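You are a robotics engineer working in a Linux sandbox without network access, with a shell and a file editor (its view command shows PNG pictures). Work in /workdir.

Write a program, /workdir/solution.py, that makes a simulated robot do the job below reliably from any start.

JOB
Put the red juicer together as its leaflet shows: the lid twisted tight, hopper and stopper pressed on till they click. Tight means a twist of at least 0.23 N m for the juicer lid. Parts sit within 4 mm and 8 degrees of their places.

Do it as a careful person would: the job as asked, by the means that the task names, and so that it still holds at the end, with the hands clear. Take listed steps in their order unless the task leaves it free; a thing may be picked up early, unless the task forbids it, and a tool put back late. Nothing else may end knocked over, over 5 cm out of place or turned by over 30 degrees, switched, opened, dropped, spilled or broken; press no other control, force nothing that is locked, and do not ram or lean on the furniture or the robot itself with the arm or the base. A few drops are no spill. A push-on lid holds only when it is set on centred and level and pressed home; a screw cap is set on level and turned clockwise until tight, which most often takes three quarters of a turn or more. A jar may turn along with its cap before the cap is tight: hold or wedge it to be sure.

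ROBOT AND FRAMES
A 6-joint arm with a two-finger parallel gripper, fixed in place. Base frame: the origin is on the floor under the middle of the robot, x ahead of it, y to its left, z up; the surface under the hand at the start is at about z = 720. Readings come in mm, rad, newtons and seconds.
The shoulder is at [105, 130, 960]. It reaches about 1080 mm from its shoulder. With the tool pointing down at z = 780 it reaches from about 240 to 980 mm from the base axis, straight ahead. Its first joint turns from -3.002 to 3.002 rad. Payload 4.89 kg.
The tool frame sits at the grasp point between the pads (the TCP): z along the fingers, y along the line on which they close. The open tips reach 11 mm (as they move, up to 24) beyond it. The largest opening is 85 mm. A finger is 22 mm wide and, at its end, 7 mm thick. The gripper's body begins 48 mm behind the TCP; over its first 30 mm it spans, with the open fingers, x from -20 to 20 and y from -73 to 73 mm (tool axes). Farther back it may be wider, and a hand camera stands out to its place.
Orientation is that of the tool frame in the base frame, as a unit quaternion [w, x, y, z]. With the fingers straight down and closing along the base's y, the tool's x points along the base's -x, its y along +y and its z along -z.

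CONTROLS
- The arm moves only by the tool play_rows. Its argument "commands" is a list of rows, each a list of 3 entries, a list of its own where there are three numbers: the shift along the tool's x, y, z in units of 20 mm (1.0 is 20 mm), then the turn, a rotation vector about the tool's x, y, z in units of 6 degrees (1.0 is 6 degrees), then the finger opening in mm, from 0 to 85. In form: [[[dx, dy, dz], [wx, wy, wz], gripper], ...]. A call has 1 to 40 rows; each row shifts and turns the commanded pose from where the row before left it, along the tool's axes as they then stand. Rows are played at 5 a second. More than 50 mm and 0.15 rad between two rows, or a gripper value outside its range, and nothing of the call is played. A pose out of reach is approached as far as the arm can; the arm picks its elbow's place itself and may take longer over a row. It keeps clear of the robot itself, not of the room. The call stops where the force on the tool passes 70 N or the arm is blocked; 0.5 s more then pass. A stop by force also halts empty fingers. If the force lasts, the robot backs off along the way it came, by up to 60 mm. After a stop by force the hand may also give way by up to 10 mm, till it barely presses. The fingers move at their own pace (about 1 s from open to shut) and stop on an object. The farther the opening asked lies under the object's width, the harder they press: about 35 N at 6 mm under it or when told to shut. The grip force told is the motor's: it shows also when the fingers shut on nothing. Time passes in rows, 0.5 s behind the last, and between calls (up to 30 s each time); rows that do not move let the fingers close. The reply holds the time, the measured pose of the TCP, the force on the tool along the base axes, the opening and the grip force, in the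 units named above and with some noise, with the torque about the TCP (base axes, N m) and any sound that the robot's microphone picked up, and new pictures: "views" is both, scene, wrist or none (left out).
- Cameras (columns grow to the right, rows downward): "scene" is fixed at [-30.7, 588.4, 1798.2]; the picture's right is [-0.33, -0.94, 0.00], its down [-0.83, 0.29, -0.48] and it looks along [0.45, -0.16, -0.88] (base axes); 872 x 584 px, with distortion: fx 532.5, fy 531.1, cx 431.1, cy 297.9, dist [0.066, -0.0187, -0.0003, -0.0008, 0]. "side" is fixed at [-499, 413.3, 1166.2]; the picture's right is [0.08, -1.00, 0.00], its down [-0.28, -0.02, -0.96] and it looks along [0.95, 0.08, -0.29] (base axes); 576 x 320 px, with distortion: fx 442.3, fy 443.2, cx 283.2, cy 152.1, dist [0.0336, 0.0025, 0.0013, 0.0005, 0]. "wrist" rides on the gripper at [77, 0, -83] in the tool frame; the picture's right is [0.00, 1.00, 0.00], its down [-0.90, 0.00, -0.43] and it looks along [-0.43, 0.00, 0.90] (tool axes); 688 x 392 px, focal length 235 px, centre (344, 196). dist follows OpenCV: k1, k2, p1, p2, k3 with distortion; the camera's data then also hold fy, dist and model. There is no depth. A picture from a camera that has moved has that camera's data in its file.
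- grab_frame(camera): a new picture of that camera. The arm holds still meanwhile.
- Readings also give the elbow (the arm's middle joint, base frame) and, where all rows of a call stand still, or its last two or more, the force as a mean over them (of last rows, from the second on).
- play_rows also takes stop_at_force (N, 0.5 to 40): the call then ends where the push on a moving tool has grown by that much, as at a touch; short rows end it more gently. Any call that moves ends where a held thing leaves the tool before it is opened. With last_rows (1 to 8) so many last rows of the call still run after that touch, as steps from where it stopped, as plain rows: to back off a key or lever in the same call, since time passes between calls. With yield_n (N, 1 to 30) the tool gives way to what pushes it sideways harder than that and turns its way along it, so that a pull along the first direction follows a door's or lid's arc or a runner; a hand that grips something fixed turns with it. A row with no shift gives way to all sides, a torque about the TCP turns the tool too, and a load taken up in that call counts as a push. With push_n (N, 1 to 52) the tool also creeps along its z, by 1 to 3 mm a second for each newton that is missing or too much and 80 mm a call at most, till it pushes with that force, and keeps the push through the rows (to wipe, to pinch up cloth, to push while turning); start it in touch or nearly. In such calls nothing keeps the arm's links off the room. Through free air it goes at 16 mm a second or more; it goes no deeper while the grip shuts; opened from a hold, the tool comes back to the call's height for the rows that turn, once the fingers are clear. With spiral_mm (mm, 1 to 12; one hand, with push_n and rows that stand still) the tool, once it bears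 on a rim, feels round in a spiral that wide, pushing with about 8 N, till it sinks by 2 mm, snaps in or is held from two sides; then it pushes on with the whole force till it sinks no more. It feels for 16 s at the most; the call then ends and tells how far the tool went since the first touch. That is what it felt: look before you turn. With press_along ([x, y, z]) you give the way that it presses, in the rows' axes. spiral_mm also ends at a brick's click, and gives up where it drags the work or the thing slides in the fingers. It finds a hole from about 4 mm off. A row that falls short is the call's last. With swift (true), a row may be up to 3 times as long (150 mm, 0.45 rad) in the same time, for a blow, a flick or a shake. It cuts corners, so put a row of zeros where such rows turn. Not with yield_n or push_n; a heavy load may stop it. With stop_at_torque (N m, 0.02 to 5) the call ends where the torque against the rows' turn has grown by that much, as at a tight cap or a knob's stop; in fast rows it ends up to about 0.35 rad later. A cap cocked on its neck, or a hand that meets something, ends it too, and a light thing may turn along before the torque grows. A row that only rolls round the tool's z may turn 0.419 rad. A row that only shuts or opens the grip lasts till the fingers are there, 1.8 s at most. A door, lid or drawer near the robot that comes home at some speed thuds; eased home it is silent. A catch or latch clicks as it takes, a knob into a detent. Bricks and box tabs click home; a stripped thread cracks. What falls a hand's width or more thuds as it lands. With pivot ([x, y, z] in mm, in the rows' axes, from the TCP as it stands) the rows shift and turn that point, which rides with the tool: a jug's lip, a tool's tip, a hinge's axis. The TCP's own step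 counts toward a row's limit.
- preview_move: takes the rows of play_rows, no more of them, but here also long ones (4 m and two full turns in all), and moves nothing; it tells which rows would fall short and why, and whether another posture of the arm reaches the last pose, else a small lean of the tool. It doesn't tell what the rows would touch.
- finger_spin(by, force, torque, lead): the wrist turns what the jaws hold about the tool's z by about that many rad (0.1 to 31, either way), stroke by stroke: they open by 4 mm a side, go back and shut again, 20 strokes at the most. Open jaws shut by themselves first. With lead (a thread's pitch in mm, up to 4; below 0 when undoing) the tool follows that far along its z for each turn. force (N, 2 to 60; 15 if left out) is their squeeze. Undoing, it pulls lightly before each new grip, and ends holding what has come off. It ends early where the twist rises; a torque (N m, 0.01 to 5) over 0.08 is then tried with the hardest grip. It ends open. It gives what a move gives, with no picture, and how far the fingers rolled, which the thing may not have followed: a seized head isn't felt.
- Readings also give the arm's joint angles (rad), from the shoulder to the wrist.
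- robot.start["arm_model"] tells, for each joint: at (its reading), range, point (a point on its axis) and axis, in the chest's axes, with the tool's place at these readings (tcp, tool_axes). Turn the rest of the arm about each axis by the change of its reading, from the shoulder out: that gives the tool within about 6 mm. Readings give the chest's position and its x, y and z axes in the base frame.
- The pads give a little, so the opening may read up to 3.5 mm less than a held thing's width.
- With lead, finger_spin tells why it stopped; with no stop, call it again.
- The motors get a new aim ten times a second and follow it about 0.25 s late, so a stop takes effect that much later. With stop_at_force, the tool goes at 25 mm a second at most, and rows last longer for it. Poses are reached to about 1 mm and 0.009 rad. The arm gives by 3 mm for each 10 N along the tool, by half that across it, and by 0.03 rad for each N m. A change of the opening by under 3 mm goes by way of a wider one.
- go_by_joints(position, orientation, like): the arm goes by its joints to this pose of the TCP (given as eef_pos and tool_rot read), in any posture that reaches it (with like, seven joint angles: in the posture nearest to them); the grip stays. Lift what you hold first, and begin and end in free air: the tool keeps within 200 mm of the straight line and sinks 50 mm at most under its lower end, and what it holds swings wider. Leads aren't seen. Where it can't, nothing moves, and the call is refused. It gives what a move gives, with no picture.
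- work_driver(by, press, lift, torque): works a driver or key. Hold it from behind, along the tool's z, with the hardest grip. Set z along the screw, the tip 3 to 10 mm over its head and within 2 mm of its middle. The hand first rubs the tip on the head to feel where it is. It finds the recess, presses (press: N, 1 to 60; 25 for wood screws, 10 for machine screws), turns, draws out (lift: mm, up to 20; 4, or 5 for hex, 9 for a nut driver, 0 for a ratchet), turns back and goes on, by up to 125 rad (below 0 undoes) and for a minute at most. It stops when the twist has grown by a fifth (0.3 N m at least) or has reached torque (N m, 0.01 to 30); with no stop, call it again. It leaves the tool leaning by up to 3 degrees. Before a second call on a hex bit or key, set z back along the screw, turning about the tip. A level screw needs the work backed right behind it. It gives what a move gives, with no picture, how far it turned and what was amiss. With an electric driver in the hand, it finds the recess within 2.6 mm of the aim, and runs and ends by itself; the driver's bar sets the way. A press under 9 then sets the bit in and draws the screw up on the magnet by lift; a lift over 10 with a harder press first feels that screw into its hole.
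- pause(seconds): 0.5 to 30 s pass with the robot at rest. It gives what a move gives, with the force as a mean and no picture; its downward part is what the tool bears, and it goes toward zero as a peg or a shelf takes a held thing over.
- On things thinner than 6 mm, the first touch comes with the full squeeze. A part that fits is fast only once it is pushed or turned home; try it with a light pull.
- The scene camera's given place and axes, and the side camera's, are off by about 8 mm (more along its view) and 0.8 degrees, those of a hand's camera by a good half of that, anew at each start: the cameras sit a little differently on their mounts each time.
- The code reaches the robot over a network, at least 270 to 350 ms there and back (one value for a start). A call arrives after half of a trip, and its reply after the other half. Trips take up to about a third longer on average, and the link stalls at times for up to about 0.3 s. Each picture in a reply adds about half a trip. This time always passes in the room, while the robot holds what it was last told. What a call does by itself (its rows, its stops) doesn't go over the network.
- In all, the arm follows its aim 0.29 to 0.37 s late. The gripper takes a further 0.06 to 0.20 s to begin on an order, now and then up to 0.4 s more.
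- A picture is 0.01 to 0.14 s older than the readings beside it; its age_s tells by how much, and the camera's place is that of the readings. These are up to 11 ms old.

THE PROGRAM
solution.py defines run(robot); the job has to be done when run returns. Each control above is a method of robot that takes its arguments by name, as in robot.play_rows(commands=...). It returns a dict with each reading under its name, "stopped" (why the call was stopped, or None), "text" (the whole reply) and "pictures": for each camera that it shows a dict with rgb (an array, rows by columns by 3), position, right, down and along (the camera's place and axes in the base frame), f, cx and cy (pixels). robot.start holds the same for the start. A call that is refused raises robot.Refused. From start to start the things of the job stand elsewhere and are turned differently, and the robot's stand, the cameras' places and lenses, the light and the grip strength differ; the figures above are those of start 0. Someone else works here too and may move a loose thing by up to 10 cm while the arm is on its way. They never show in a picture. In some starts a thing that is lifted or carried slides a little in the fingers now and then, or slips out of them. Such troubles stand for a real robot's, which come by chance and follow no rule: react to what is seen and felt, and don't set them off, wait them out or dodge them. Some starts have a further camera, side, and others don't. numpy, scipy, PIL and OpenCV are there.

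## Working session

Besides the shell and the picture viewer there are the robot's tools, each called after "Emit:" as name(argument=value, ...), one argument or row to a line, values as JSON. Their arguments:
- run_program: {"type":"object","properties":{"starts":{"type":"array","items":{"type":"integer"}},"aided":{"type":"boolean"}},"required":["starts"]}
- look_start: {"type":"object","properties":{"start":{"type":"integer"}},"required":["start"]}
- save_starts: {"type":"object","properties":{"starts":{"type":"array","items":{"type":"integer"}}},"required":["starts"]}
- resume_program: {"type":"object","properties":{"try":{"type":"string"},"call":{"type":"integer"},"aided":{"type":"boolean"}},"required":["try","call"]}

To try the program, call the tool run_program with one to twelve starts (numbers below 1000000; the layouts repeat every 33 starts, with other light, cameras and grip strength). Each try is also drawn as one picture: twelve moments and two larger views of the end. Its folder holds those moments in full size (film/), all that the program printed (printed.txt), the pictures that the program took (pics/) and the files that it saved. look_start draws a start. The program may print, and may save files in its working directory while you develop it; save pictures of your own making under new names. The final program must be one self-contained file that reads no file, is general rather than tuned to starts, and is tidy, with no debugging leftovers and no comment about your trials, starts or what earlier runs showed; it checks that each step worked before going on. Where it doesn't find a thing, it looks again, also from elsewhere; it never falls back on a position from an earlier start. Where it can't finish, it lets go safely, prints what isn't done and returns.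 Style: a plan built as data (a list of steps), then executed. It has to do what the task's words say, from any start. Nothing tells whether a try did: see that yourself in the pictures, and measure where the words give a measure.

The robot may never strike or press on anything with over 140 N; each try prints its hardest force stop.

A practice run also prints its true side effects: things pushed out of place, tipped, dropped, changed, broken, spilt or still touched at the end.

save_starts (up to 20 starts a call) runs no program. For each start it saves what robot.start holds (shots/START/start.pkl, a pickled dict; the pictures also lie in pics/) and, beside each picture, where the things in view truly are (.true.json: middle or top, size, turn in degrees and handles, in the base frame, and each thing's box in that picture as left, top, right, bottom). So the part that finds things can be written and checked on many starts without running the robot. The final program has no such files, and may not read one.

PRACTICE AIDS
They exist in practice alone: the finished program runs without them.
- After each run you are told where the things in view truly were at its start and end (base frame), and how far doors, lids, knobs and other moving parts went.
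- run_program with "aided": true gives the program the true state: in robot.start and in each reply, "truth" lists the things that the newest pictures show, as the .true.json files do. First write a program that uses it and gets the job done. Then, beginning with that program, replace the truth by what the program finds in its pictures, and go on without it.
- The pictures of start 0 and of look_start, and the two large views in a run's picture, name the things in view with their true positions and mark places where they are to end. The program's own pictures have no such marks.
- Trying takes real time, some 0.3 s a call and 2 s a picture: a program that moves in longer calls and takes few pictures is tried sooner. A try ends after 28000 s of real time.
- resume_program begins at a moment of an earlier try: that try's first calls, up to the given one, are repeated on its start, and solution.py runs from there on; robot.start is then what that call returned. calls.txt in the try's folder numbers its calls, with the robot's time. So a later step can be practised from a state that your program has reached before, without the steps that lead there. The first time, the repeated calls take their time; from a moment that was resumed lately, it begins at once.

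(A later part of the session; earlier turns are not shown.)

Emit:
run_program(
  starts=[1,2,4,5,6,7,11,20,23,25,28,32],
  aided=true,
)

```text
start 1: the program ran to its end; ended at 127 s after 35 calls; force stops 0; side effects: none; picture: runs/007_start1/film.png
truly, at the start (base frame, mm): juice jug middle [610.0, 198.0, 770.0], turned -168.0 degrees; pulp cup middle [800.0, 293.0, 772.0], turned -137.0 degrees; froth sieve middle [384.0, 419.0, 736.0], turned -129.0 degrees; juicer bowl middle [344.0, 841.0, 762.0], turned 140.0 degrees; hub seal middle [700.0, 591.0, 733.0], turned -9.0 degrees; wiper frame middle [92.0, 803.0, 754.0], turned -23.0 degrees; strainer cone middle [721.0, 390.0, 765.0], turned 161.0 degrees; juicer auger middle [275.0, 532.0, 759.0], turned -91.0 degrees; food pusher middle [437.0, 283.0, 764.0], turned -8.0 degrees; juicer lid middle [243.0, 691.0, 770.0], turned 140.0 degrees; feed hopper middle [948.0, 371.0, 747.0], turned -115.0 degrees; drip stopper middle [525.0, 733.0, 739.0], turned 32.0 degrees
truly, at the end (base frame, mm): juice jug middle [610.0, 198.0, 770.0], turned -168.0 degrees; pulp cup middle [800.0, 293.0, 772.0], turned -137.0 degrees; froth sieve middle [384.0, 419.0, 736.0], turned -129.0 degrees; juicer bowl middle [344.0, 841.0, 762.0], turned 140.0 degrees; wiper frame middle [92.0, 803.0, 754.0], turned -23.0 degrees; strainer cone middle [721.0, 390.0, 765.0], turned 161.0 degrees; juicer auger middle [275.0, 532.0, 759.0], turned -91.0 degrees; food pusher middle [437.0, 283.0, 764.0], turned -8.0 degrees; juicer lid middle [243.0, 691.0, 770.0], turned 140.0 degrees; feed hopper middle [948.0, 371.0, 747.0], turned -115.0 degrees; drip stopper middle [525.0, 733.0, 739.0],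 turned 32.0 degrees; juicer leaflet middle [497.0, 960.0, 853.0], turned -45.0 degrees

start 2: the program ran to its end; ended at 130 s after 35 calls; force stops 0; side effects: none; picture: runs/007_start2/film.png
truly, at the start (base frame, mm): juice jug middle [720.0, 228.0, 772.0], turned 126.0 degrees; pulp cup middle [543.0, 303.0, 772.0], turned -59.0 degrees; froth sieve middle [339.0, 298.0, 731.0], turned 80.0 degrees; juicer bowl middle [329.0, 807.0, 762.0], turned -45.0 degrees; hub seal middle [495.0, 208.0, 725.0], turned 120.0 degrees; wiper frame middle [97.0, 865.0, 753.0], turned -112.0 degrees; strainer cone middle [745.0, 526.0, 762.0], turned 115.0 degrees; juicer auger middle [244.0, 399.0, 754.0], turned 144.0 degrees; food pusher middle [705.0, 600.0, 742.0], turned 148.0 degrees; juicer lid middle [191.0, 621.0, 770.0], turned -77.0 degrees; feed hopper middle [840.0, 276.0, 750.0], turned -112.0 degrees; drip stopper middle [756.0, 400.0, 739.0], turned 42.0 degrees
truly, at the end (base frame, mm): juice jug middle [720.0, 228.0, 772.0], turned 126.0 degrees; pulp cup middle [543.0, 303.0, 772.0], turned -59.0 degrees; froth sieve middle [339.0, 298.0, 731.0], turned 80.0 degrees; juicer bowl middle [329.0, 807.0, 762.0], turned -45.0 degrees; hub seal middle [495.0, 208.0, 725.0], turned 120.0 degrees; wiper frame middle [97.0, 865.0, 753.0], turned -112.0 degrees; strainer cone middle [745.0, 526.0, 762.0], turned 115.0 degrees; juicer auger middle [244.0, 399.0, 754.0], turned 144.0 degrees; food pusher middle [705.0, 600.0, 742.0], turned 148.0 degrees; juicer lid middle [191.0, 621.0, 770.0], turned -77.0 degrees; feed hopper middle [840.0, 276.0, 750.0], turned -112.0 degrees; drip stopper middle [756.0, 400.0, 739.0],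 turned 42.0 degrees; juicer leaflet middle [431.0, 957.0, 853.0], turned -45.0 degrees

start 4: the program ran to its end; ended at 125 s after 35 calls; force stops 0; side effects: none; picture: runs/007_start4/film.png
truly, at the start (base frame, mm): juice jug middle [833.0, -135.0, 771.0], turned -34.0 degrees; pulp cup middle [597.0, -479.0, 772.0], turned 170.0 degrees; froth sieve middle [668.0, -333.0, 739.0], turned -73.0 degrees; juicer bowl middle [753.0, 238.0, 762.0], turned -90.0 degrees; hub seal middle [437.0, -11.0, 725.0], turned -71.0 degrees; wiper frame middle [600.0, 378.0, 754.0], turned 83.0 degrees; strainer cone middle [844.0, -330.0, 762.0], turned 145.0 degrees; juicer auger middle [438.0, -158.0, 754.0], turned -28.0 degrees; food pusher middle [525.0, -355.0, 772.0], turned -163.0 degrees; juicer lid middle [507.0, 191.0, 770.0], turned -11.0 degrees; feed hopper middle [808.0, -538.0, 748.0], turned -21.0 degrees; drip stopper middle [563.0, 31.0, 739.0], turned -40.0 degrees
truly, at the end (base frame, mm): juice jug middle [833.0, -135.0, 771.0], turned -34.0 degrees; pulp cup middle [597.0, -479.0, 772.0], turned 170.0 degrees; froth sieve middle [668.0, -333.0, 739.0], turned -73.0 degrees; juicer bowl middle [753.0, 238.0, 762.0], turned -90.0 degrees; hub seal middle [437.0, -11.0, 725.0], turned -71.0 degrees; wiper frame middle [600.0, 378.0, 754.0], turned 83.0 degrees; strainer cone middle [844.0, -330.0, 762.0], turned 145.0 degrees; juicer auger middle [438.0, -158.0, 754.0], turned -28.0 degrees; food pusher middle [525.0, -355.0, 772.0], turned -163.0 degrees; juicer lid middle [507.0, 191.0, 770.0], turned -11.0 degrees; feed hopper middle [808.0, -538.0, 748.0], turned -21.0 degrees; drip stopper middle [563.0,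 31.0, 739.0], turned -40.0 degrees; juicer leaflet middle [927.0, 240.0, 853.0], turned -90.0 degrees

start 5: the program ran to its end; ended at 138 s after 35 calls; force stops 0; side effects: none; picture: runs/007_start5/film.png
truly, at the start (base frame, mm): juice jug middle [613.0, 278.0, 772.0], turned -155.0 degrees; pulp cup middle [723.0, 236.0, 772.0], turned -64.0 degrees; froth sieve middle [723.0, 571.0, 739.0], turned 57.0 degrees; juicer bowl middle [329.0, 878.0, 762.0], turned -45.0 degrees; hub seal middle [201.0, 604.0, 729.0], turned -35.0 degrees; wiper frame middle [77.0, 933.0, 752.0], turned 22.0 degrees; strainer cone middle [677.0, 433.0, 765.0], turned -115.0 degrees; juicer auger middle [343.0, 469.0, 760.0], turned -139.0 degrees; food pusher middle [418.0, 338.0, 741.0], turned 131.0 degrees; juicer lid middle [163.0, 729.0, 770.0], turned -117.0 degrees; feed hopper middle [906.0, 405.0, 749.0], turned 63.0 degrees; drip stopper middle [359.0, 568.0, 739.0], turned 83.0 degrees; packing ring middle [476.0, 448.0, 733.0], turned 135.0 degrees; juicer base middle [501.0, 614.0, 815.0], turned -45.0 degrees; oak board middle [469.0, 596.0, 724.0], turned -45.0 degrees
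truly, at the end (base frame, mm): juice jug middle [613.0, 278.0, 772.0], turned -155.0 degrees; pulp cup middle [723.0, 236.0, 772.0], turned -64.0 degrees; froth sieve middle [723.0, 571.0, 739.0], turned 57.0 degrees; juicer bowl middle [329.0, 878.0, 762.0], turned -45.0 degrees; hub seal middle [201.0, 604.0, 729.0], turned -35.0 degrees; wiper frame middle [77.0, 933.0, 752.0], turned 22.0 degrees; strainer cone middle [677.0, 433.0, 765.0], turned -115.0 degrees; juicer auger middle [343.0, 469.0, 760.0], turned -139.0 degrees; food pusher middle [418.0, 338.0, 741.0], turned 131.0 degrees; juicer lid middle [163.0, 729.0, 770.0], turned -117.0 degrees; feed hopper middle [906.0, 405.0, 749.0], turned 63.0 degrees; drip stopper middle [359.0, 568.0, 739.0], turned 83.0 degrees; juicer leaflet middle [466.0, 997.0, 853.0], turned -46.0 degrees

start 6: the program ran to its end; ended at 138 s after 35 calls; force stops 0; side effects: none; picture: runs/007_start6/film.png
truly, at the start (base frame, mm): juice jug middle [822.0, 474.0, 772.0], turned -134.0 degrees; pulp cup middle [914.0, 86.0, 772.0], turned -122.0 degrees; froth sieve middle [750.0, 89.0, 739.0], turned 163.0 degrees; juicer bowl middle [470.0, 736.0, 762.0], turned -45.0 degrees; hub seal middle [510.0, 184.0, 725.0], turned -90.0 degrees; wiper frame middle [255.0, 728.0, 754.0], turned -55.0 degrees; strainer cone middle [964.0, 356.0, 764.0], turned -100.0 degrees; juicer auger middle [518.0, 282.0, 759.0], turned 14.0 degrees; food pusher middle [511.0, 436.0, 772.0], turned -54.0 degrees; juicer lid middle [346.0, 516.0, 770.0], turned 68.0 degrees; feed hopper middle [1063.0, 219.0, 748.0], turned -2.0 degrees; drip stopper middle [446.0, 351.0, 731.0], turned -29.0 degrees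; packing ring middle [617.0, 306.0, 733.0], turned 135.0 degrees; juicer base middle [642.0, 472.0, 815.0], turned -45.0 degrees; oak board middle [610.0, 455.0, 724.0], turned -45.0 degrees
truly, at the end (base frame, mm): juice jug middle [822.0, 474.0, 772.0], turned -134.0 degrees; pulp cup middle [914.0, 86.0, 772.0], turned -122.0 degrees; froth sieve middle [750.0, 89.0, 739.0], turned 163.0 degrees; juicer bowl middle [470.0, 736.0, 762.0], turned -45.0 degrees; hub seal middle [510.0, 184.0, 725.0], turned -90.0 degrees; wiper frame middle [255.0, 728.0, 754.0], turned -55.0 degrees; strainer cone middle [964.0, 356.0, 764.0], turned -100.0 degrees; juicer auger middle [518.0, 282.0, 759.0], turned 14.0 degrees; food pusher middle [511.0, 436.0, 772.0], turned -54.0 degrees; juicer lid middle [346.0, 516.0, 770.0], turned 68.0 degrees; feed hopper middle [1063.0, 219.0, 748.0], turned -2.0 degrees; drip stopper middle [446.0, 351.0, 731.0], turned -29.0 degrees; juicer leaflet middle [592.0, 860.0, 853.0], turned -45.0 degrees

start 7: the program ran to its end; ended at 126 s after 35 calls; force stops 0; side effects: none; picture: runs/007_start7/film.png
truly, at the start (base frame, mm): juice jug middle [431.0, 300.0, 770.0], turned -152.0 degrees; pulp cup middle [582.0, 158.0, 771.0], turned -141.0 degrees; froth sieve middle [519.0, 242.0, 739.0], turned -76.0 degrees; juicer bowl middle [329.0, 807.0, 762.0], turned -45.0 degrees; hub seal middle [312.0, 665.0, 733.0], turned -97.0 degrees; wiper frame middle [118.0, 805.0, 754.0], turned 128.0 degrees; strainer cone middle [766.0, 426.0, 765.0], turned 21.0 degrees; juicer auger middle [287.0, 357.0, 754.0], turned -127.0 degrees; food pusher middle [614.0, 586.0, 772.0], turned 120.0 degrees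; juicer lid middle [158.0, 592.0, 770.0], turned -12.0 degrees; feed hopper middle [851.0, 191.0, 747.0], turned -26.0 degrees; drip stopper middle [240.0, 503.0, 731.0], turned 126.0 degrees; packing ring middle [476.0, 377.0, 733.0], turned 135.0 degrees
truly, at the end (base frame, mm): juice jug middle [431.0, 300.0, 770.0], turned -152.0 degrees; pulp cup middle [582.0, 158.0, 771.0], turned -141.0 degrees; froth sieve middle [519.0, 242.0, 739.0], turned -76.0 degrees; juicer bowl middle [329.0, 807.0, 762.0], turned -45.0 degrees; hub seal middle [312.0, 665.0, 733.0], turned -97.0 degrees; wiper frame middle [118.0, 805.0, 754.0], turned 128.0 degrees; strainer cone middle [766.0, 426.0, 765.0], turned 21.0 degrees; juicer auger middle [287.0, 357.0, 754.0], turned -127.0 degrees; food pusher middle [614.0, 586.0, 772.0], turned 120.0 degrees; juicer lid middle [158.0, 592.0, 770.0], turned -12.0 degrees; feed hopper middle [851.0, 191.0, 747.0], turned -26.0 degrees; drip stopper middle [240.0, 503.0, 731.0], turned 126.0 degrees; juicer leaflet middle [454.0, 942.0, 853.0], turned -45.0 degrees

start 11: the program ran to its end; ended at 131 s after 35 calls; force stops 0; side effects: none; picture: runs/007_start11/film.png
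truly, at the start (base frame, mm): juice jug middle [735.0, 47.0, 772.0], turned -35.0 degrees; pulp cup middle [779.0, 160.0, 772.0], turned -117.0 degrees; froth sieve middle [547.0, 94.0, 731.0], turned 133.0 degrees; juicer bowl middle [435.0, 701.0, 762.0], turned -45.0 degrees; hub seal middle [448.0, 307.0, 732.0], turned 128.0 degrees; wiper frame middle [214.0, 627.0, 754.0], turned 40.0 degrees; strainer cone middle [920.0, 448.0, 757.0], turned 96.0 degrees; juicer auger middle [333.0, 399.0, 759.0], turned -129.0 degrees; food pusher middle [773.0, 556.0, 741.0], turned -36.0 degrees; juicer lid middle [345.0, 564.0, 770.0], turned -45.0 degrees; feed hopper middle [963.0, 188.0, 750.0], turned 56.0 degrees; drip stopper middle [581.0, 206.0, 739.0], turned -148.0 degrees
truly, at the end (base frame, mm): juice jug middle [735.0, 47.0, 772.0], turned -35.0 degrees; pulp cup middle [779.0, 160.0, 772.0], turned -117.0 degrees; froth sieve middle [547.0, 94.0, 731.0], turned 133.0 degrees; juicer bowl middle [435.0, 701.0, 762.0], turned -45.0 degrees; hub seal middle [448.0, 307.0, 732.0], turned 128.0 degrees; wiper frame middle [214.0, 627.0, 754.0], turned 40.0 degrees; strainer cone middle [920.0, 448.0, 757.0], turned 96.0 degrees; juicer auger middle [333.0, 399.0, 759.0], turned -129.0 degrees; food pusher middle [773.0, 556.0, 741.0], turned -36.0 degrees; juicer lid middle [345.0, 564.0, 770.0], turned -45.0 degrees; feed hopper middle [963.0, 188.0, 750.0], turned 56.0 degrees; drip stopper middle [581.0, 206.0, 739.0], turned -148.0 degrees; juicer leaflet middle [559.0, 825.0, 853.0], turned -45.0 degrees; oak board middle [575.0, 419.0, 724.0], turned -45.0 degrees; juicer base middle [607.0, 437.0, 815.0], turned -45.0 degrees

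start 20: the program ran to its end; ended at 134 s after 35 calls; force stops 0; side effects: none; picture: runs/007_start20/film.png
truly, at the start (base frame, mm): juice jug middle [878.0, 250.0, 772.0], turned 138.0 degrees; pulp cup middle [885.0, 511.0, 770.0], turned -85.0 degrees; froth sieve middle [750.0, 241.0, 739.0], turned -46.0 degrees; juicer bowl middle [506.0, 771.0, 762.0], turned -45.0 degrees; hub seal middle [616.0, 254.0, 725.0], turned -160.0 degrees; wiper frame middle [298.0, 721.0, 754.0], turned 55.0 degrees; strainer cone middle [938.0, 115.0, 765.0], turned -124.0 degrees; juicer auger middle [436.0, 467.0, 762.0], turned -135.0 degrees; food pusher middle [329.0, 476.0, 741.0], turned -36.0 degrees; juicer lid middle [416.0, 635.0, 770.0], turned -45.0 degrees; feed hopper middle [948.0, 387.0, 750.0], turned 32.0 degrees; drip stopper middle [728.0, 593.0, 739.0], turned 174.0 degrees
truly, at the end (base frame, mm): juice jug middle [878.0, 250.0, 772.0], turned 138.0 degrees; pulp cup middle [885.0, 511.0, 770.0], turned -85.0 degrees; froth sieve middle [750.0, 241.0, 739.0], turned -46.0 degrees; juicer bowl middle [506.0, 771.0, 762.0], turned -45.0 degrees; hub seal middle [616.0, 254.0, 725.0], turned -160.0 degrees; wiper frame middle [298.0, 721.0, 754.0], turned 55.0 degrees; strainer cone middle [938.0, 115.0, 765.0], turned -124.0 degrees; juicer auger middle [436.0, 467.0, 762.0], turned -135.0 degrees; food pusher middle [329.0, 476.0, 741.0], turned -36.0 degrees; juicer lid middle [416.0, 635.0, 770.0], turned -45.0 degrees; feed hopper middle [948.0, 387.0, 750.0], turned 32.0 degrees; juicer leaflet middle [627.0, 896.0, 853.0], turned -45.0 degrees; oak board middle [646.0, 490.0, 724.0], turned -45.0 degrees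; juicer base middle [677.0, 508.0, 815.0], turned -45.0 degrees

start 23: the program ran to its end; ended at 131 s after 35 calls; force stops 0; side effects: none; picture: runs/007_start23/film.png
truly, at the start (base frame, mm): juice jug middle [411.0, 387.0, 770.0], turned -180.0 degrees; pulp cup middle [660.0, 211.0, 772.0], turned -119.0 degrees; froth sieve middle [733.0, 313.0, 739.0], turned 171.0 degrees; juicer bowl middle [364.0, 842.0, 762.0], turned -45.0 degrees; hub seal middle [268.0, 499.0, 725.0], turned 117.0 degrees; wiper frame middle [104.0, 779.0, 754.0], turned 73.0 degrees; strainer cone middle [781.0, 457.0, 765.0], turned -53.0 degrees; juicer auger middle [335.0, 454.0, 758.0], turned 161.0 degrees; food pusher middle [722.0, 671.0, 741.0], turned 138.0 degrees; juicer lid middle [202.0, 628.0, 770.0], turned -114.0 degrees; feed hopper middle [890.0, 233.0, 747.0], turned 25.0 degrees; drip stopper middle [653.0, 338.0, 739.0], turned 135.0 degrees
truly, at the end (base frame, mm): juice jug middle [411.0, 387.0, 770.0], turned -180.0 degrees; pulp cup middle [660.0, 211.0, 772.0], turned -119.0 degrees; froth sieve middle [733.0, 313.0, 739.0], turned 171.0 degrees; juicer bowl middle [364.0, 842.0, 762.0], turned -45.0 degrees; hub seal middle [268.0, 499.0, 725.0], turned 117.0 degrees; wiper frame middle [104.0, 779.0, 754.0], turned 73.0 degrees; strainer cone middle [781.0, 457.0, 765.0], turned -53.0 degrees; juicer auger middle [335.0, 454.0, 758.0], turned 161.0 degrees; food pusher middle [722.0, 671.0, 741.0], turned 138.0 degrees; juicer lid middle [202.0, 628.0, 770.0], turned -114.0 degrees; feed hopper middle [890.0, 233.0, 747.0], turned 25.0 degrees; drip stopper middle [653.0, 338.0, 739.0], turned 135.0 degrees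; juicer leaflet middle [486.0, 966.0, 853.0], turned -45.0 degrees
truly, parts that move: brown box back bottom flap turns from 90 (shut) to 0 (open) degrees: 0 at the start, 0 to 0 on the way, 0 at the end; brown box front bottom flap turns from 90 (shut) to 0 (open) degrees: 0 at the start, 0 to 0 on the way, 0 at the end

start 25: the program ran to its end; ended at 129 s after 36 calls; force stops 0; side effects: none; picture: runs/007_start25/film.png
truly, at the start (base frame, mm): juice jug middle [598.0, 656.0, 770.0], turned 54.0 degrees; pulp cup middle [634.0, 241.0, 772.0], turned -77.0 degrees; froth sieve middle [468.0, 330.0, 739.0], turned -62.0 degrees; juicer bowl middle [293.0, 842.0, 762.0], turned -45.0 degrees; hub seal middle [398.0, 491.0, 733.0], turned 52.0 degrees; wiper frame middle [9.0, 845.0, 753.0], turned -166.0 degrees; strainer cone middle [764.0, 458.0, 765.0], turned 96.0 degrees; juicer auger middle [288.0, 511.0, 762.0], turned -7.0 degrees; food pusher middle [220.0, 473.0, 742.0], turned -77.0 degrees; juicer lid middle [136.0, 601.0, 769.0], turned -77.0 degrees; feed hopper middle [856.0, 262.0, 747.0], turned 8.0 degrees; drip stopper middle [388.0, 378.0, 739.0], turned -176.0 degrees; packing ring middle [441.0, 412.0, 733.0], turned 135.0 degrees
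truly, at the end (base frame, mm): juice jug middle [598.0, 656.0, 770.0], turned 54.0 degrees; pulp cup middle [634.0, 241.0, 772.0], turned -77.0 degrees; froth sieve middle [468.0, 330.0, 739.0], turned -62.0 degrees; juicer bowl middle [293.0, 842.0, 762.0], turned -45.0 degrees; hub seal middle [398.0, 491.0, 733.0], turned 52.0 degrees; wiper frame middle [9.0, 845.0, 753.0], turned -166.0 degrees; strainer cone middle [764.0, 458.0, 765.0], turned 96.0 degrees; juicer auger middle [288.0, 511.0, 762.0], turned -7.0 degrees; food pusher middle [220.0, 473.0, 742.0], turned -77.0 degrees; juicer lid middle [136.0, 601.0, 769.0], turned -77.0 degrees; feed hopper middle [856.0, 262.0, 747.0], turned 8.0 degrees; drip stopper middle [388.0, 378.0, 739.0], turned -176.0 degrees; juicer leaflet middle [415.0, 966.0, 853.0], turned -45.0 degrees
truly, parts that move: brown box back bottom flap turns from 90 (shut) to 0 (open) degrees: 0 at the start, 0 to 0 on the way, 0 at the end; brown box left bottom flap turns from 90 (shut) to 0 (open) degrees: 0 at the start, 0 to 0 on the way, 0 at the end

start 28: the program ran to its end; ended at 125 s after 35 calls; force stops 0; side effects: none; picture: runs/007_start28/film.png
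truly, at the start (base frame, mm): juice jug middle [763.0, 265.0, 772.0], turned 23.0 degrees; pulp cup middle [980.0, 232.0, 772.0], turned -36.0 degrees; froth sieve middle [639.0, 257.0, 739.0], turned -45.0 degrees; juicer bowl middle [435.0, 771.0, 762.0], turned -45.0 degrees; hub seal middle [307.0, 510.0, 730.0], turned 44.0 degrees; wiper frame middle [204.0, 740.0, 754.0], turned -165.0 degrees; strainer cone middle [898.0, 434.0, 763.0], turned 109.0 degrees; juicer auger middle [454.0, 299.0, 754.0], turned -3.0 degrees; food pusher middle [514.0, 387.0, 772.0], turned -137.0 degrees; juicer lid middle [345.0, 635.0, 770.0], turned -45.0 degrees; feed hopper middle [723.0, 129.0, 750.0], turned -141.0 degrees; drip stopper middle [561.0, 195.0, 731.0], turned 64.0 degrees
truly, at the end (base frame, mm): juice jug middle [763.0, 265.0, 772.0], turned 23.0 degrees; pulp cup middle [980.0, 232.0, 772.0], turned -36.0 degrees; froth sieve middle [639.0, 257.0, 739.0], turned -45.0 degrees; juicer bowl middle [435.0, 771.0, 762.0], turned -45.0 degrees; hub seal middle [307.0, 510.0, 730.0], turned 44.0 degrees; wiper frame middle [204.0, 740.0, 754.0], turned -165.0 degrees; strainer cone middle [898.0, 434.0, 763.0], turned 109.0 degrees; juicer auger middle [454.0, 299.0, 754.0], turned -3.0 degrees; food pusher middle [514.0, 387.0, 772.0], turned -137.0 degrees; juicer lid middle [345.0, 635.0, 770.0], turned -45.0 degrees; feed hopper middle [723.0, 129.0, 750.0], turned -141.0 degrees; drip stopper middle [561.0, 195.0, 731.0], turned 64.0 degrees; juicer leaflet middle [556.0, 896.0, 853.0], turned -45.0 degrees; pinch mitt pack middle [211.0, 628.0, 409.0], turned -49.0 degrees
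truly, parts that move: brown box right bottom flap turns from 90 (shut) to 0 (open) degrees: -0 at the start, -0 to -0 on the way, -0 at the end; brown box back bottom flap turns from 90 (shut) to 0 (open) degrees: 0 at the start, 0 to 0 on the way, 0 at the end; brown box left bottom flap turns from 90 (shut) to 0 (open) degrees: 0 at the start, 0 to 0 on the way, 0 at the end

start 32: the program ran to its end; ended at 136 s after 35 calls; force stops 0; side effects: none; picture: runs/007_start32/film.png
truly, at the start (base frame, mm): juice jug middle [845.0, 132.0, 772.0], turned -140.0 degrees; pulp cup middle [877.0, 486.0, 772.0], turned -140.0 degrees; froth sieve middle [502.0, 421.0, 739.0], turned 36.0 degrees; juicer bowl middle [506.0, 771.0, 762.0], turned -45.0 degrees; hub seal middle [595.0, 207.0, 725.0], turned 165.0 degrees; wiper frame middle [235.0, 801.0, 752.0], turned 119.0 degrees; strainer cone middle [808.0, 252.0, 765.0], turned -57.0 degrees; juicer auger middle [443.0, 496.0, 762.0], turned -144.0 degrees; food pusher middle [779.0, 675.0, 741.0], turned -23.0 degrees; juicer lid middle [416.0, 635.0, 770.0], turned -45.0 degrees; feed hopper middle [1086.0, 299.0, 748.0], turned -34.0 degrees; drip stopper middle [714.0, 214.0, 739.0], turned -119.0 degrees
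truly, at the end (base frame, mm): juice jug middle [845.0, 132.0, 772.0], turned -140.0 degrees; pulp cup middle [877.0, 486.0, 772.0], turned -140.0 degrees; froth sieve middle [502.0, 421.0, 739.0], turned 36.0 degrees; juicer bowl middle [506.0, 771.0, 762.0], turned -45.0 degrees; hub seal middle [595.0, 207.0, 725.0], turned 165.0 degrees; wiper frame middle [235.0, 801.0, 752.0], turned 119.0 degrees; strainer cone middle [808.0, 252.0, 765.0], turned -57.0 degrees; juicer auger middle [443.0, 496.0, 762.0], turned -144.0 degrees; food pusher middle [779.0, 675.0, 741.0], turned -23.0 degrees; juicer lid middle [416.0, 635.0, 770.0], turned -45.0 degrees; feed hopper middle [1086.0, 299.0, 748.0], turned -34.0 degrees; drip stopper middle [714.0, 214.0, 739.0], turned -119.0 degrees; juicer leaflet middle [627.0, 896.0, 853.0], turned -45.0 degrees
```

```bash
ls /workdir/runs
```

```text
003_start0
004_start0
005_start2
005_start3
006_start24
007_start1
007_start11
007_start2
007_start20
007_start23
007_start25
007_start28
007_start32
007_start4
007_start5
007_start6
007_start7
```

```bash
cd /workdir && ls && ls runs && wc -l src/*.py *.py && cat src/a_shapes.py
```

```text
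ba.py
build.py
collect.py
core.py
d24.pkl
dev.py
ex_close.py
fake.py
geo.py
m2.py
pics
prof.py
runs
shots
show.py
solution.py
src
start0
t1.py
tr.py
v
003_start0
004_start0
005_start2
005_start3
006_start24
007_start1
007_start11
007_start2
007_start20
007_start23
007_start25
007_start28
007_start32
007_start4
007_start5
007_start6
007_start7
   305 src/a_shapes.py
   157 src/b_sight.py
   117 src/d_arm.py
   122 src/e_room.py
    48 ba.py
     6 build.py
    30 collect.py
   701 core.py
    20 dev.py
    42 ex_close.py
    22 fake.py
    26 geo.py
    42 m2.py
    68 prof.py
     6 show.py
   733 solution.py
    17 t1.py
    16 tr.py
  2478 total
"""Put the slow juicer together in the order of its leaflet.

Each part is known by its shape. The program finds it by fitting the edges of that shape to
pictures of the hand camera, chooses a grip that suits both where the part lies and where it
goes, measures it again in the fingers, sets it down by touch and looks whether it sits.

Lengths are in mm. A pose is a 4 x 4 matrix in the base frame. A part's own frame has its
origin in the middle of its foot and z upward.
"""
from dataclasses import dataclass

import cv2
import numpy as np
from scipy.ndimage import maximum_filter
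from scipy.spatial.transform import Rotation

UP = np.array([0.0, 0.0, 1.0])
BOARD = 8.0  # thickness of the board on which the juicer stands


class Trouble(Exception):
    """A step did not go as it should."""


# ---------------------------------------------------------------- poses

def pose(position=(0, 0, 0), axes=None):
    result = np.eye(4)
    result[:3, 3] = position
    if axes is not None:
        result[:3, :3] = axes
    return result


def shift(x=0.0, y=0.0, z=0.0):
    return pose((x, y, z))


def turn(axis, degrees):
    return pose(axes=Rotation.from_euler(axis, degrees, degrees=True).as_matrix())


def spin(vector):
    return cv2.Rodrigues(np.asarray(vector, float))[0]


def inverse(frame):
    return pose(-frame[:3, 3] @ frame[:3, :3], frame[:3, :3].T)


def carry(frame, points):
    return np.asarray(points, float) @ frame[:3, :3].T + frame[:3, 3]


def length(vectors):
    return np.sqrt(np.sum(np.square(vectors), axis=-1))


def unit(vectors):
    return vectors / (length(vectors)[..., None] + 1e-12)


def angle(a, b):
    return np.degrees(np.arccos(np.clip(np.sum(unit(a) * unit(b), axis=-1), -1, 1)))


def heading(vector):
    return np.degrees(np.arctan2(vector[1], vector[0]))


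def swing(start, end):
    """The shortest rotation that takes one direction to another."""
    return spin(unit(np.cross(start, end)) * np.radians(angle(start, end)))


# ---------------------------------------------------------------- shapes

class Solid:
    """A profile of (r, z) corners, swept round an axis or round a rectangle of half sizes `core`."""

    CELL = 0.5

    def __init__(self, profile, core=(0, 0), at=(0, 0), square=False, clear=False):
        self.core, self.at = np.array(core, float), np.array(at, float)
        self.square, self.clear = square, clear
        corners = np.array(profile, float)
        self.top_corner = corners.max(0)
        self.profile = corners.copy()
        corners[corners[:, 0] == 0, 0] = -min(core) - 20
        self.low = corners.min(0) - 6
        r, z = np.meshgrid(*(np.arange(a, b + 6, self.CELL) for a, b in zip(self.low, corners.max(0))),
                           indexing="ij")
        outline = corners.astype(np.float32)
        self.table = -np.array([cv2.pointPolygonTest(outline, point, True)
                                for point in zip(r.ravel(), z.ravel())], np.float32).reshape(r.shape)

    def distance(self, points):
        x = np.abs(points[..., 0] - self.at[0]) - self.core[0]
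        y = np.abs(points[..., 1] - self.at[1]) - self.core[1]
        r = np.maximum(x, y)
        if not self.square:
            r = np.hypot(np.maximum(x, 0), np.maximum(y, 0)) + np.minimum(r, 0)
        i, j = (r - self.low[0]) / self.CELL, (points[..., 2] - self.low[1]) / self.CELL
        row, column = np.clip(i, 0, self.table.shape[0] - 1), np.clip(j, 0, self.table.shape[1] - 1)
        return (self.table[(row + 0.5).astype(int), (column + 0.5).astype(int)]
                + np.hypot(i - row, j - column) * self.CELL)

    def skin(self, step=9.0):
        closed = np.vstack([self.profile, self.profile[:1]])
        rings = [ring(r, z, self.core, self.at, self.square, step)[:, :3]
                 for a, b in zip(closed, closed[1:]) if a[0] or b[0]
                 for r, z in np.linspace(a, b, int(length(b - a) / step) + 1, endpoint=False)]
        return np.vstack(rings)


def line(start, end, step=3.0):
    """Edge samples as rows of position and direction."""
    start, end = np.array(start, float), np.array(end, float)
    count = max(2, int(length(end - start) / step))
    along = (np.arange(count)[:, None] + 0.5) / count
    return np.hstack([start + along * (end - start), np.tile(unit(end - start), (count, 1))])


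def ring(r, z, core=(0, 0), at=(0, 0), square=False, step=3.0):
    """Edge samples of a level circle, or of a rectangle with round or square corners."""
    a, b = core
    pieces = []
    if not square:
        count = 4 * int(np.clip(np.pi * r / 2 / step, 2 if a else 6, 18))
        t = (np.arange(count) + 0.5) * 2 * np.pi / count
        c, s = np.cos(t), np.sin(t)
        pieces.append(np.c_[r * c + a * np.sign(c), r * s + b * np.sign(s), 0 * t + z, -s, c, 0 * t])
    if a:
        x, y = (a + r, b + r) if square else (a, b)
        for side in (-1, 1):
            pieces.append(line((-x, side * (b + r), z), (x, side * (b + r), z), step))
            pieces.append(line((side * (a + r), -y, z), (side * (a + r), y, z), step))
    return np.vstack(pieces) + [at[0], at[1], 0, 0, 0, 0]


def rings(corners, **sweep):
    return np.vstack([ring(r, z, **sweep) for r, z in corners])


def post(r, low, high, inner=0.0):
    return [(inner, low), (r, low), (r, high), (inner, high)]


@dataclass
class Shape:
    solids: list
    edges: np.ndarray     # sharp edges
    flanks: tuple = ()    # round walls, whose outline depends on the view: (r, z, r, z[, x, y])
    paint: tuple = ()     # a colour and points that have it
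    repeats: int = 0      # after which turn, in degrees, it looks the same again; 0 if it is round

    def __post_init__(self):
        self.skin = np.vstack([solid.skin() for solid in self.solids])
        self.height = self.skin[:, 2].max()
        self.radius = length(self.skin[:, :2]).max()
        self.middle = np.array([0, 0, self.height / 2])
        self.reach = length(self.skin - self.middle).max()

    def distance(self, points):
        return np.min([solid.distance(points) for solid in self.solids], axis=0)

    def hides(self, points, eye, own=False):
        """Which points the shape hides from an eye, both in its frame. Clear walls hide only its own."""
        hidden = np.zeros(len(points), bool)
        opaque = [solid for solid in self.solids if own or not solid.clear]
        way = unit(eye - points)
        nearest = np.sum((self.middle - points) * way, axis=1)
        near = length(points + np.maximum(nearest, 0)[:, None] * way - self.middle) < self.reach
        if opaque and near.any():
            steps = np.maximum(nearest[near] - self.reach, 0)[:, None] + np.arange(1.5, 2 * self.reach, 1.7)
            rays = points[near, None] + steps[..., None] * way[near, None]
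            for solid in opaque:
                hidden[near] |= solid.distance(rays).min(axis=1) < -0.55
        return hidden

    def outline(self, eye):
        """All edges, with the outlines that the round walls have for this eye."""
        pieces = [self.edges]
        for r0, z0, r1, z1, *at in self.flanks:
            at = np.array([*(at or (0, 0)), 0.0])
            x, y, z = eye - at
            cosine = (r0 + (r1 - r0) * (z - z0) / (z1 - z0)) / (np.hypot(x, y) + 1e-6)
            if abs(cosine) < 0.9:
                for side in (-1, 1):
                    t = np.arctan2(y, x) + side * np.arccos(cosine)
                    out = np.array([np.cos(t), np.sin(t), 0])
                    if np.all(out * at >= 0):
                        pieces.append(line(at + r0 * out + z0 * UP, at + r1 * out + z1 * UP, 2.5))
        return np.vstack(pieces)


POCKET = 115.0       # from the juicer's axis to the middle of a pocket in its tray
SPOUT_HOLE = 97.3    # from the bowl's axis to the hole for the stopper


def beaker(clear):
    sweep = dict(core=(32, 19))
    wall = Solid([(0, 0), (10, 0), (10, 88), (7.5, 88), (7.5, 3), (0, 3)], clear=clear, **sweep)
    corners = [(10, 3, 10, 85, x, y) for x in (-32, 32) for y in (-19, 19)]
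    return Shape([wall], rings([(9.7, 87.6), (7.5, 87.8), (9.6, 0.5)], **sweep), corners,
                 ("clear" if clear else "dark", rings([(7.4, 50), (7.4, 70), (10.1, 45)], step=9, **sweep)), 180)


def juicer_base():
    tray, pocket = dict(core=(128, 26), square=True), dict(core=(33, 20), square=True)
    solids = [Solid([(0, 8), (64, 8), (64, 135), (0, 135)]), Solid(post(64, 135, 146.5, 60.4)),
              Solid(post(5, 135, 175)), Solid(post(40, 0, 8), **tray)]
    collar = rings([(63.7, 146.3), (61.8, 146.5), (60.4, 135)])
    edges = [collar[np.abs(collar[:, 1]) > 21], rings([(64, 123), (64, 8)]),
             rings([(39.7, 7.7), (40, 0)], step=5, **tray)]
    for x in (-POCKET, POCKET):
        solids.append(Solid(post(14, 8, 13, 10.5), at=(x, 0), **pocket))
        edges.append(rings([(11.9, 13)], at=(x, 0), step=5, **pocket))
    return Shape(solids, np.vstack(edges), [(64, 10, 64, 144), (4.7, 138, 4.7, 172)],
                 ("red", rings([(64.1, 40), (64.1, 90)], step=12)), 360)


def juicer_bowl():
    juice, pulp = dict(core=(22.3, 5), at=(85, 0), square=True), dict(core=(21, 11), at=(-81.5, 0), square=True)
    solids = [Solid([(7, 0), (59, 0), (59, 68), (56, 68), (56, 4), (7, 4)], clear=True),
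              Solid(post(10, 0, 16, 7)), Solid(post(5, 0, 18), **juice), Solid(post(5, 0, 27), **pulp)]
    spouts = np.vstack([rings([(5, 18), (5, 0)], **juice), rings([(5, 27), (5, 0)], **pulp)])
    spouts = spouts[np.abs(spouts[:, 0]) > 61]
    edges = [rings([(58.8, 68), (56, 68), (59, 0), (10, 16)]), spouts, ring(5.5, 18, at=(SPOUT_HOLE, 0))]
    return Shape(solids, np.vstack(edges), [(59, 3, 59, 65)], ("dark", line((-105, 0, 27), (-70, 0, 27))), 360)


def round_shape(profile, edges, flanks, colour, painted, clear=False):
    return Shape([Solid(profile, clear=clear)], rings(edges), flanks, (colour, rings(painted, step=9)))


def froth_sieve():
    sweep = dict(core=(27, 14), square=True)
    frame = Solid([(7.5, 0), (11, 0), (11, 14), (15, 14), (15, 22), (10, 22), (7.5, 19)], **sweep)
    return Shape([frame], rings([(15, 21.7), (7.6, 19), (7.6, 2.5), (15, 14)], **sweep), (),
                 ("orange", ring(12, 22, step=8, **sweep)), 180)


SHAPES = {
    "base": juicer_base(),
    "pulp cup": beaker(clear=False),
    "juice jug": beaker(clear=True),
    "froth sieve": froth_sieve(),
    "bowl": juicer_bowl(),
    "hub seal": round_shape(post(18.7, 0, 10, 11.5), [(18.7, 10), (11.6, 10), (18.6, 0), (11.6, 0)], (),
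                            "orange", [(15, 10)]),
    "wiper frame": Shape([Solid(post(53.5, 43, 53, 48.3)), Solid(post(53.5, 0, 9, 48.3))],
                         rings([(53.5, 53), (48.3, 52), (48.3, 43), (53.5, 43), (48.3, 9), (53.5, 9),
                                (48.3, 0), (52.5, 0)]), (), ("grey", rings([(51, 53)], step=9))),
    "strainer": round_shape([(32, 0), (34.5, 0), (42, 56), (53.7, 56), (53.7, 75), (44.2, 75), (41.3, 72), (41, 56)],
                            [(53.6, 75), (44.2, 75), (41.3, 72), (53.7, 56), (34.5, 0), (32, 1)],
                            [(53.7, 57, 53.7, 74), (34.8, 2, 42, 54)], "dark", [(41.1, 64), (53.8, 65)]),
    "auger": round_shape([(0, 0), (28.5, 0), (28.5, 46.5), (13, 50), (13, 66.5), (11.5, 68), (0, 68)],
                         [(28.7, 46.7), (12, 67.5), (13, 50), (28.7, 1.5)], [(13, 51, 13, 66)],
                         "amber", [(6, 68), (21, 48.5)]),
    "lid": round_shape([(61, 0), (64, 0), (64, 35), (23, 35), (23, 85), (19, 85), (19, 32), (61, 32)],
                       [(63.7, 35), (22.8, 85), (19.1, 85), (19, 34), (64, 0), (64, 5)],
                       [(23, 37, 23, 83), (64, 6, 64, 33)], "clear", [(42, 35)], clear=True),
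    "hopper": round_shape([(23.5, 0), (27, 0), (27, 19), (51, 44), (47, 44), (22, 19), (19.2, 19), (19.2, 14),
                           (23.5, 14)], [(50.8, 44), (46.9, 44), (19.2, 18.7), (27, 0)],
                          [(27, 1, 27, 18), (28, 20, 50, 43)], "dark", [(35, 32), (27.1, 9)]),
    "pusher": round_shape([(0, 0), (18, 0), (18, 52), (22.5, 52), (22.5, 55), (13, 56), (13, 86), (11.3, 88), (0, 88)],
                          [(22.5, 54.5), (11.6, 88), (18, 1), (22.5, 52)], [(18, 3, 18, 50), (13, 58, 13, 85)],
                          "white", [(6, 88), (18.1, 25), (13.1, 72)]),
    "stopper": round_shape([(0, 0), (5.3, 0), (5.3, 9), (9.3, 9), (9.3, 22), (8.4, 23), (0, 23)],
                           [(8.9, 22.7), (9.1, 9.2), (5, 0.3)], [(9.3, 10, 9.3, 22), (5.3, 1, 5.3, 8)],
                           "red", [(4, 23), (9.4, 16)]),
}


# ---------------------------------------------------------------- the hand

def tip_reach(opening):
    """How far the finger tips reach beyond the TCP at this opening."""
    return np.sqrt(57.0 ** 2 - (opening / 2 - 5) ** 2) - 32.5


def hand_boxes(opening):
    """The fingers and the hand as rows of (low corner, high corner) in the tool frame."""
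    y, tip = opening / 2, tip_reach(opening)
    finger = [((-11, y, tip - 38), (11, y + 7, tip)),
              ((-8, y + 7, tip - 38), (8, y + 12, tip - 12)),
              ((-18, max(y - 8, 0), tip - 60), (18, y + 28, tip - 38)),
              ((-20, 0.3 * y, -80), (20, 54 + 0.45 * y, tip - 58))]
    mirrored = [((a[0], -b[1], a[2]), (b[0], -a[1], b[2])) for a, b in finger]
    body = [((-32, -38, -92), (32, 38, -66)), ((-38, -38, -190), (38, 38, -92)),
            ((-57, -16, -122), (-35, 16, -68))]
    return np.array(finger + mirrored + body, float)


def hand_skin(opening):
    """Points on the hand and on its camera, in the tool frame."""
    boxes = [*hand_boxes(opening), np.array([(38, -16, -122), (103, 16, -72)])]
    points = []
    for index, (low, high) in enumerate(boxes):
        step = 6 if index in (0, 4) else 11 if index < 8 else 17
        grid = np.stack(np.meshgrid(*(np.linspace(a, b, int((b - a) / step) + 2) for a, b in zip(low, high))), -1)
        grid = grid.reshape(-1, 3)
        points.append(grid[((grid == low) | (grid == high)).any(axis=1)])
    return np.vstack(points)
```

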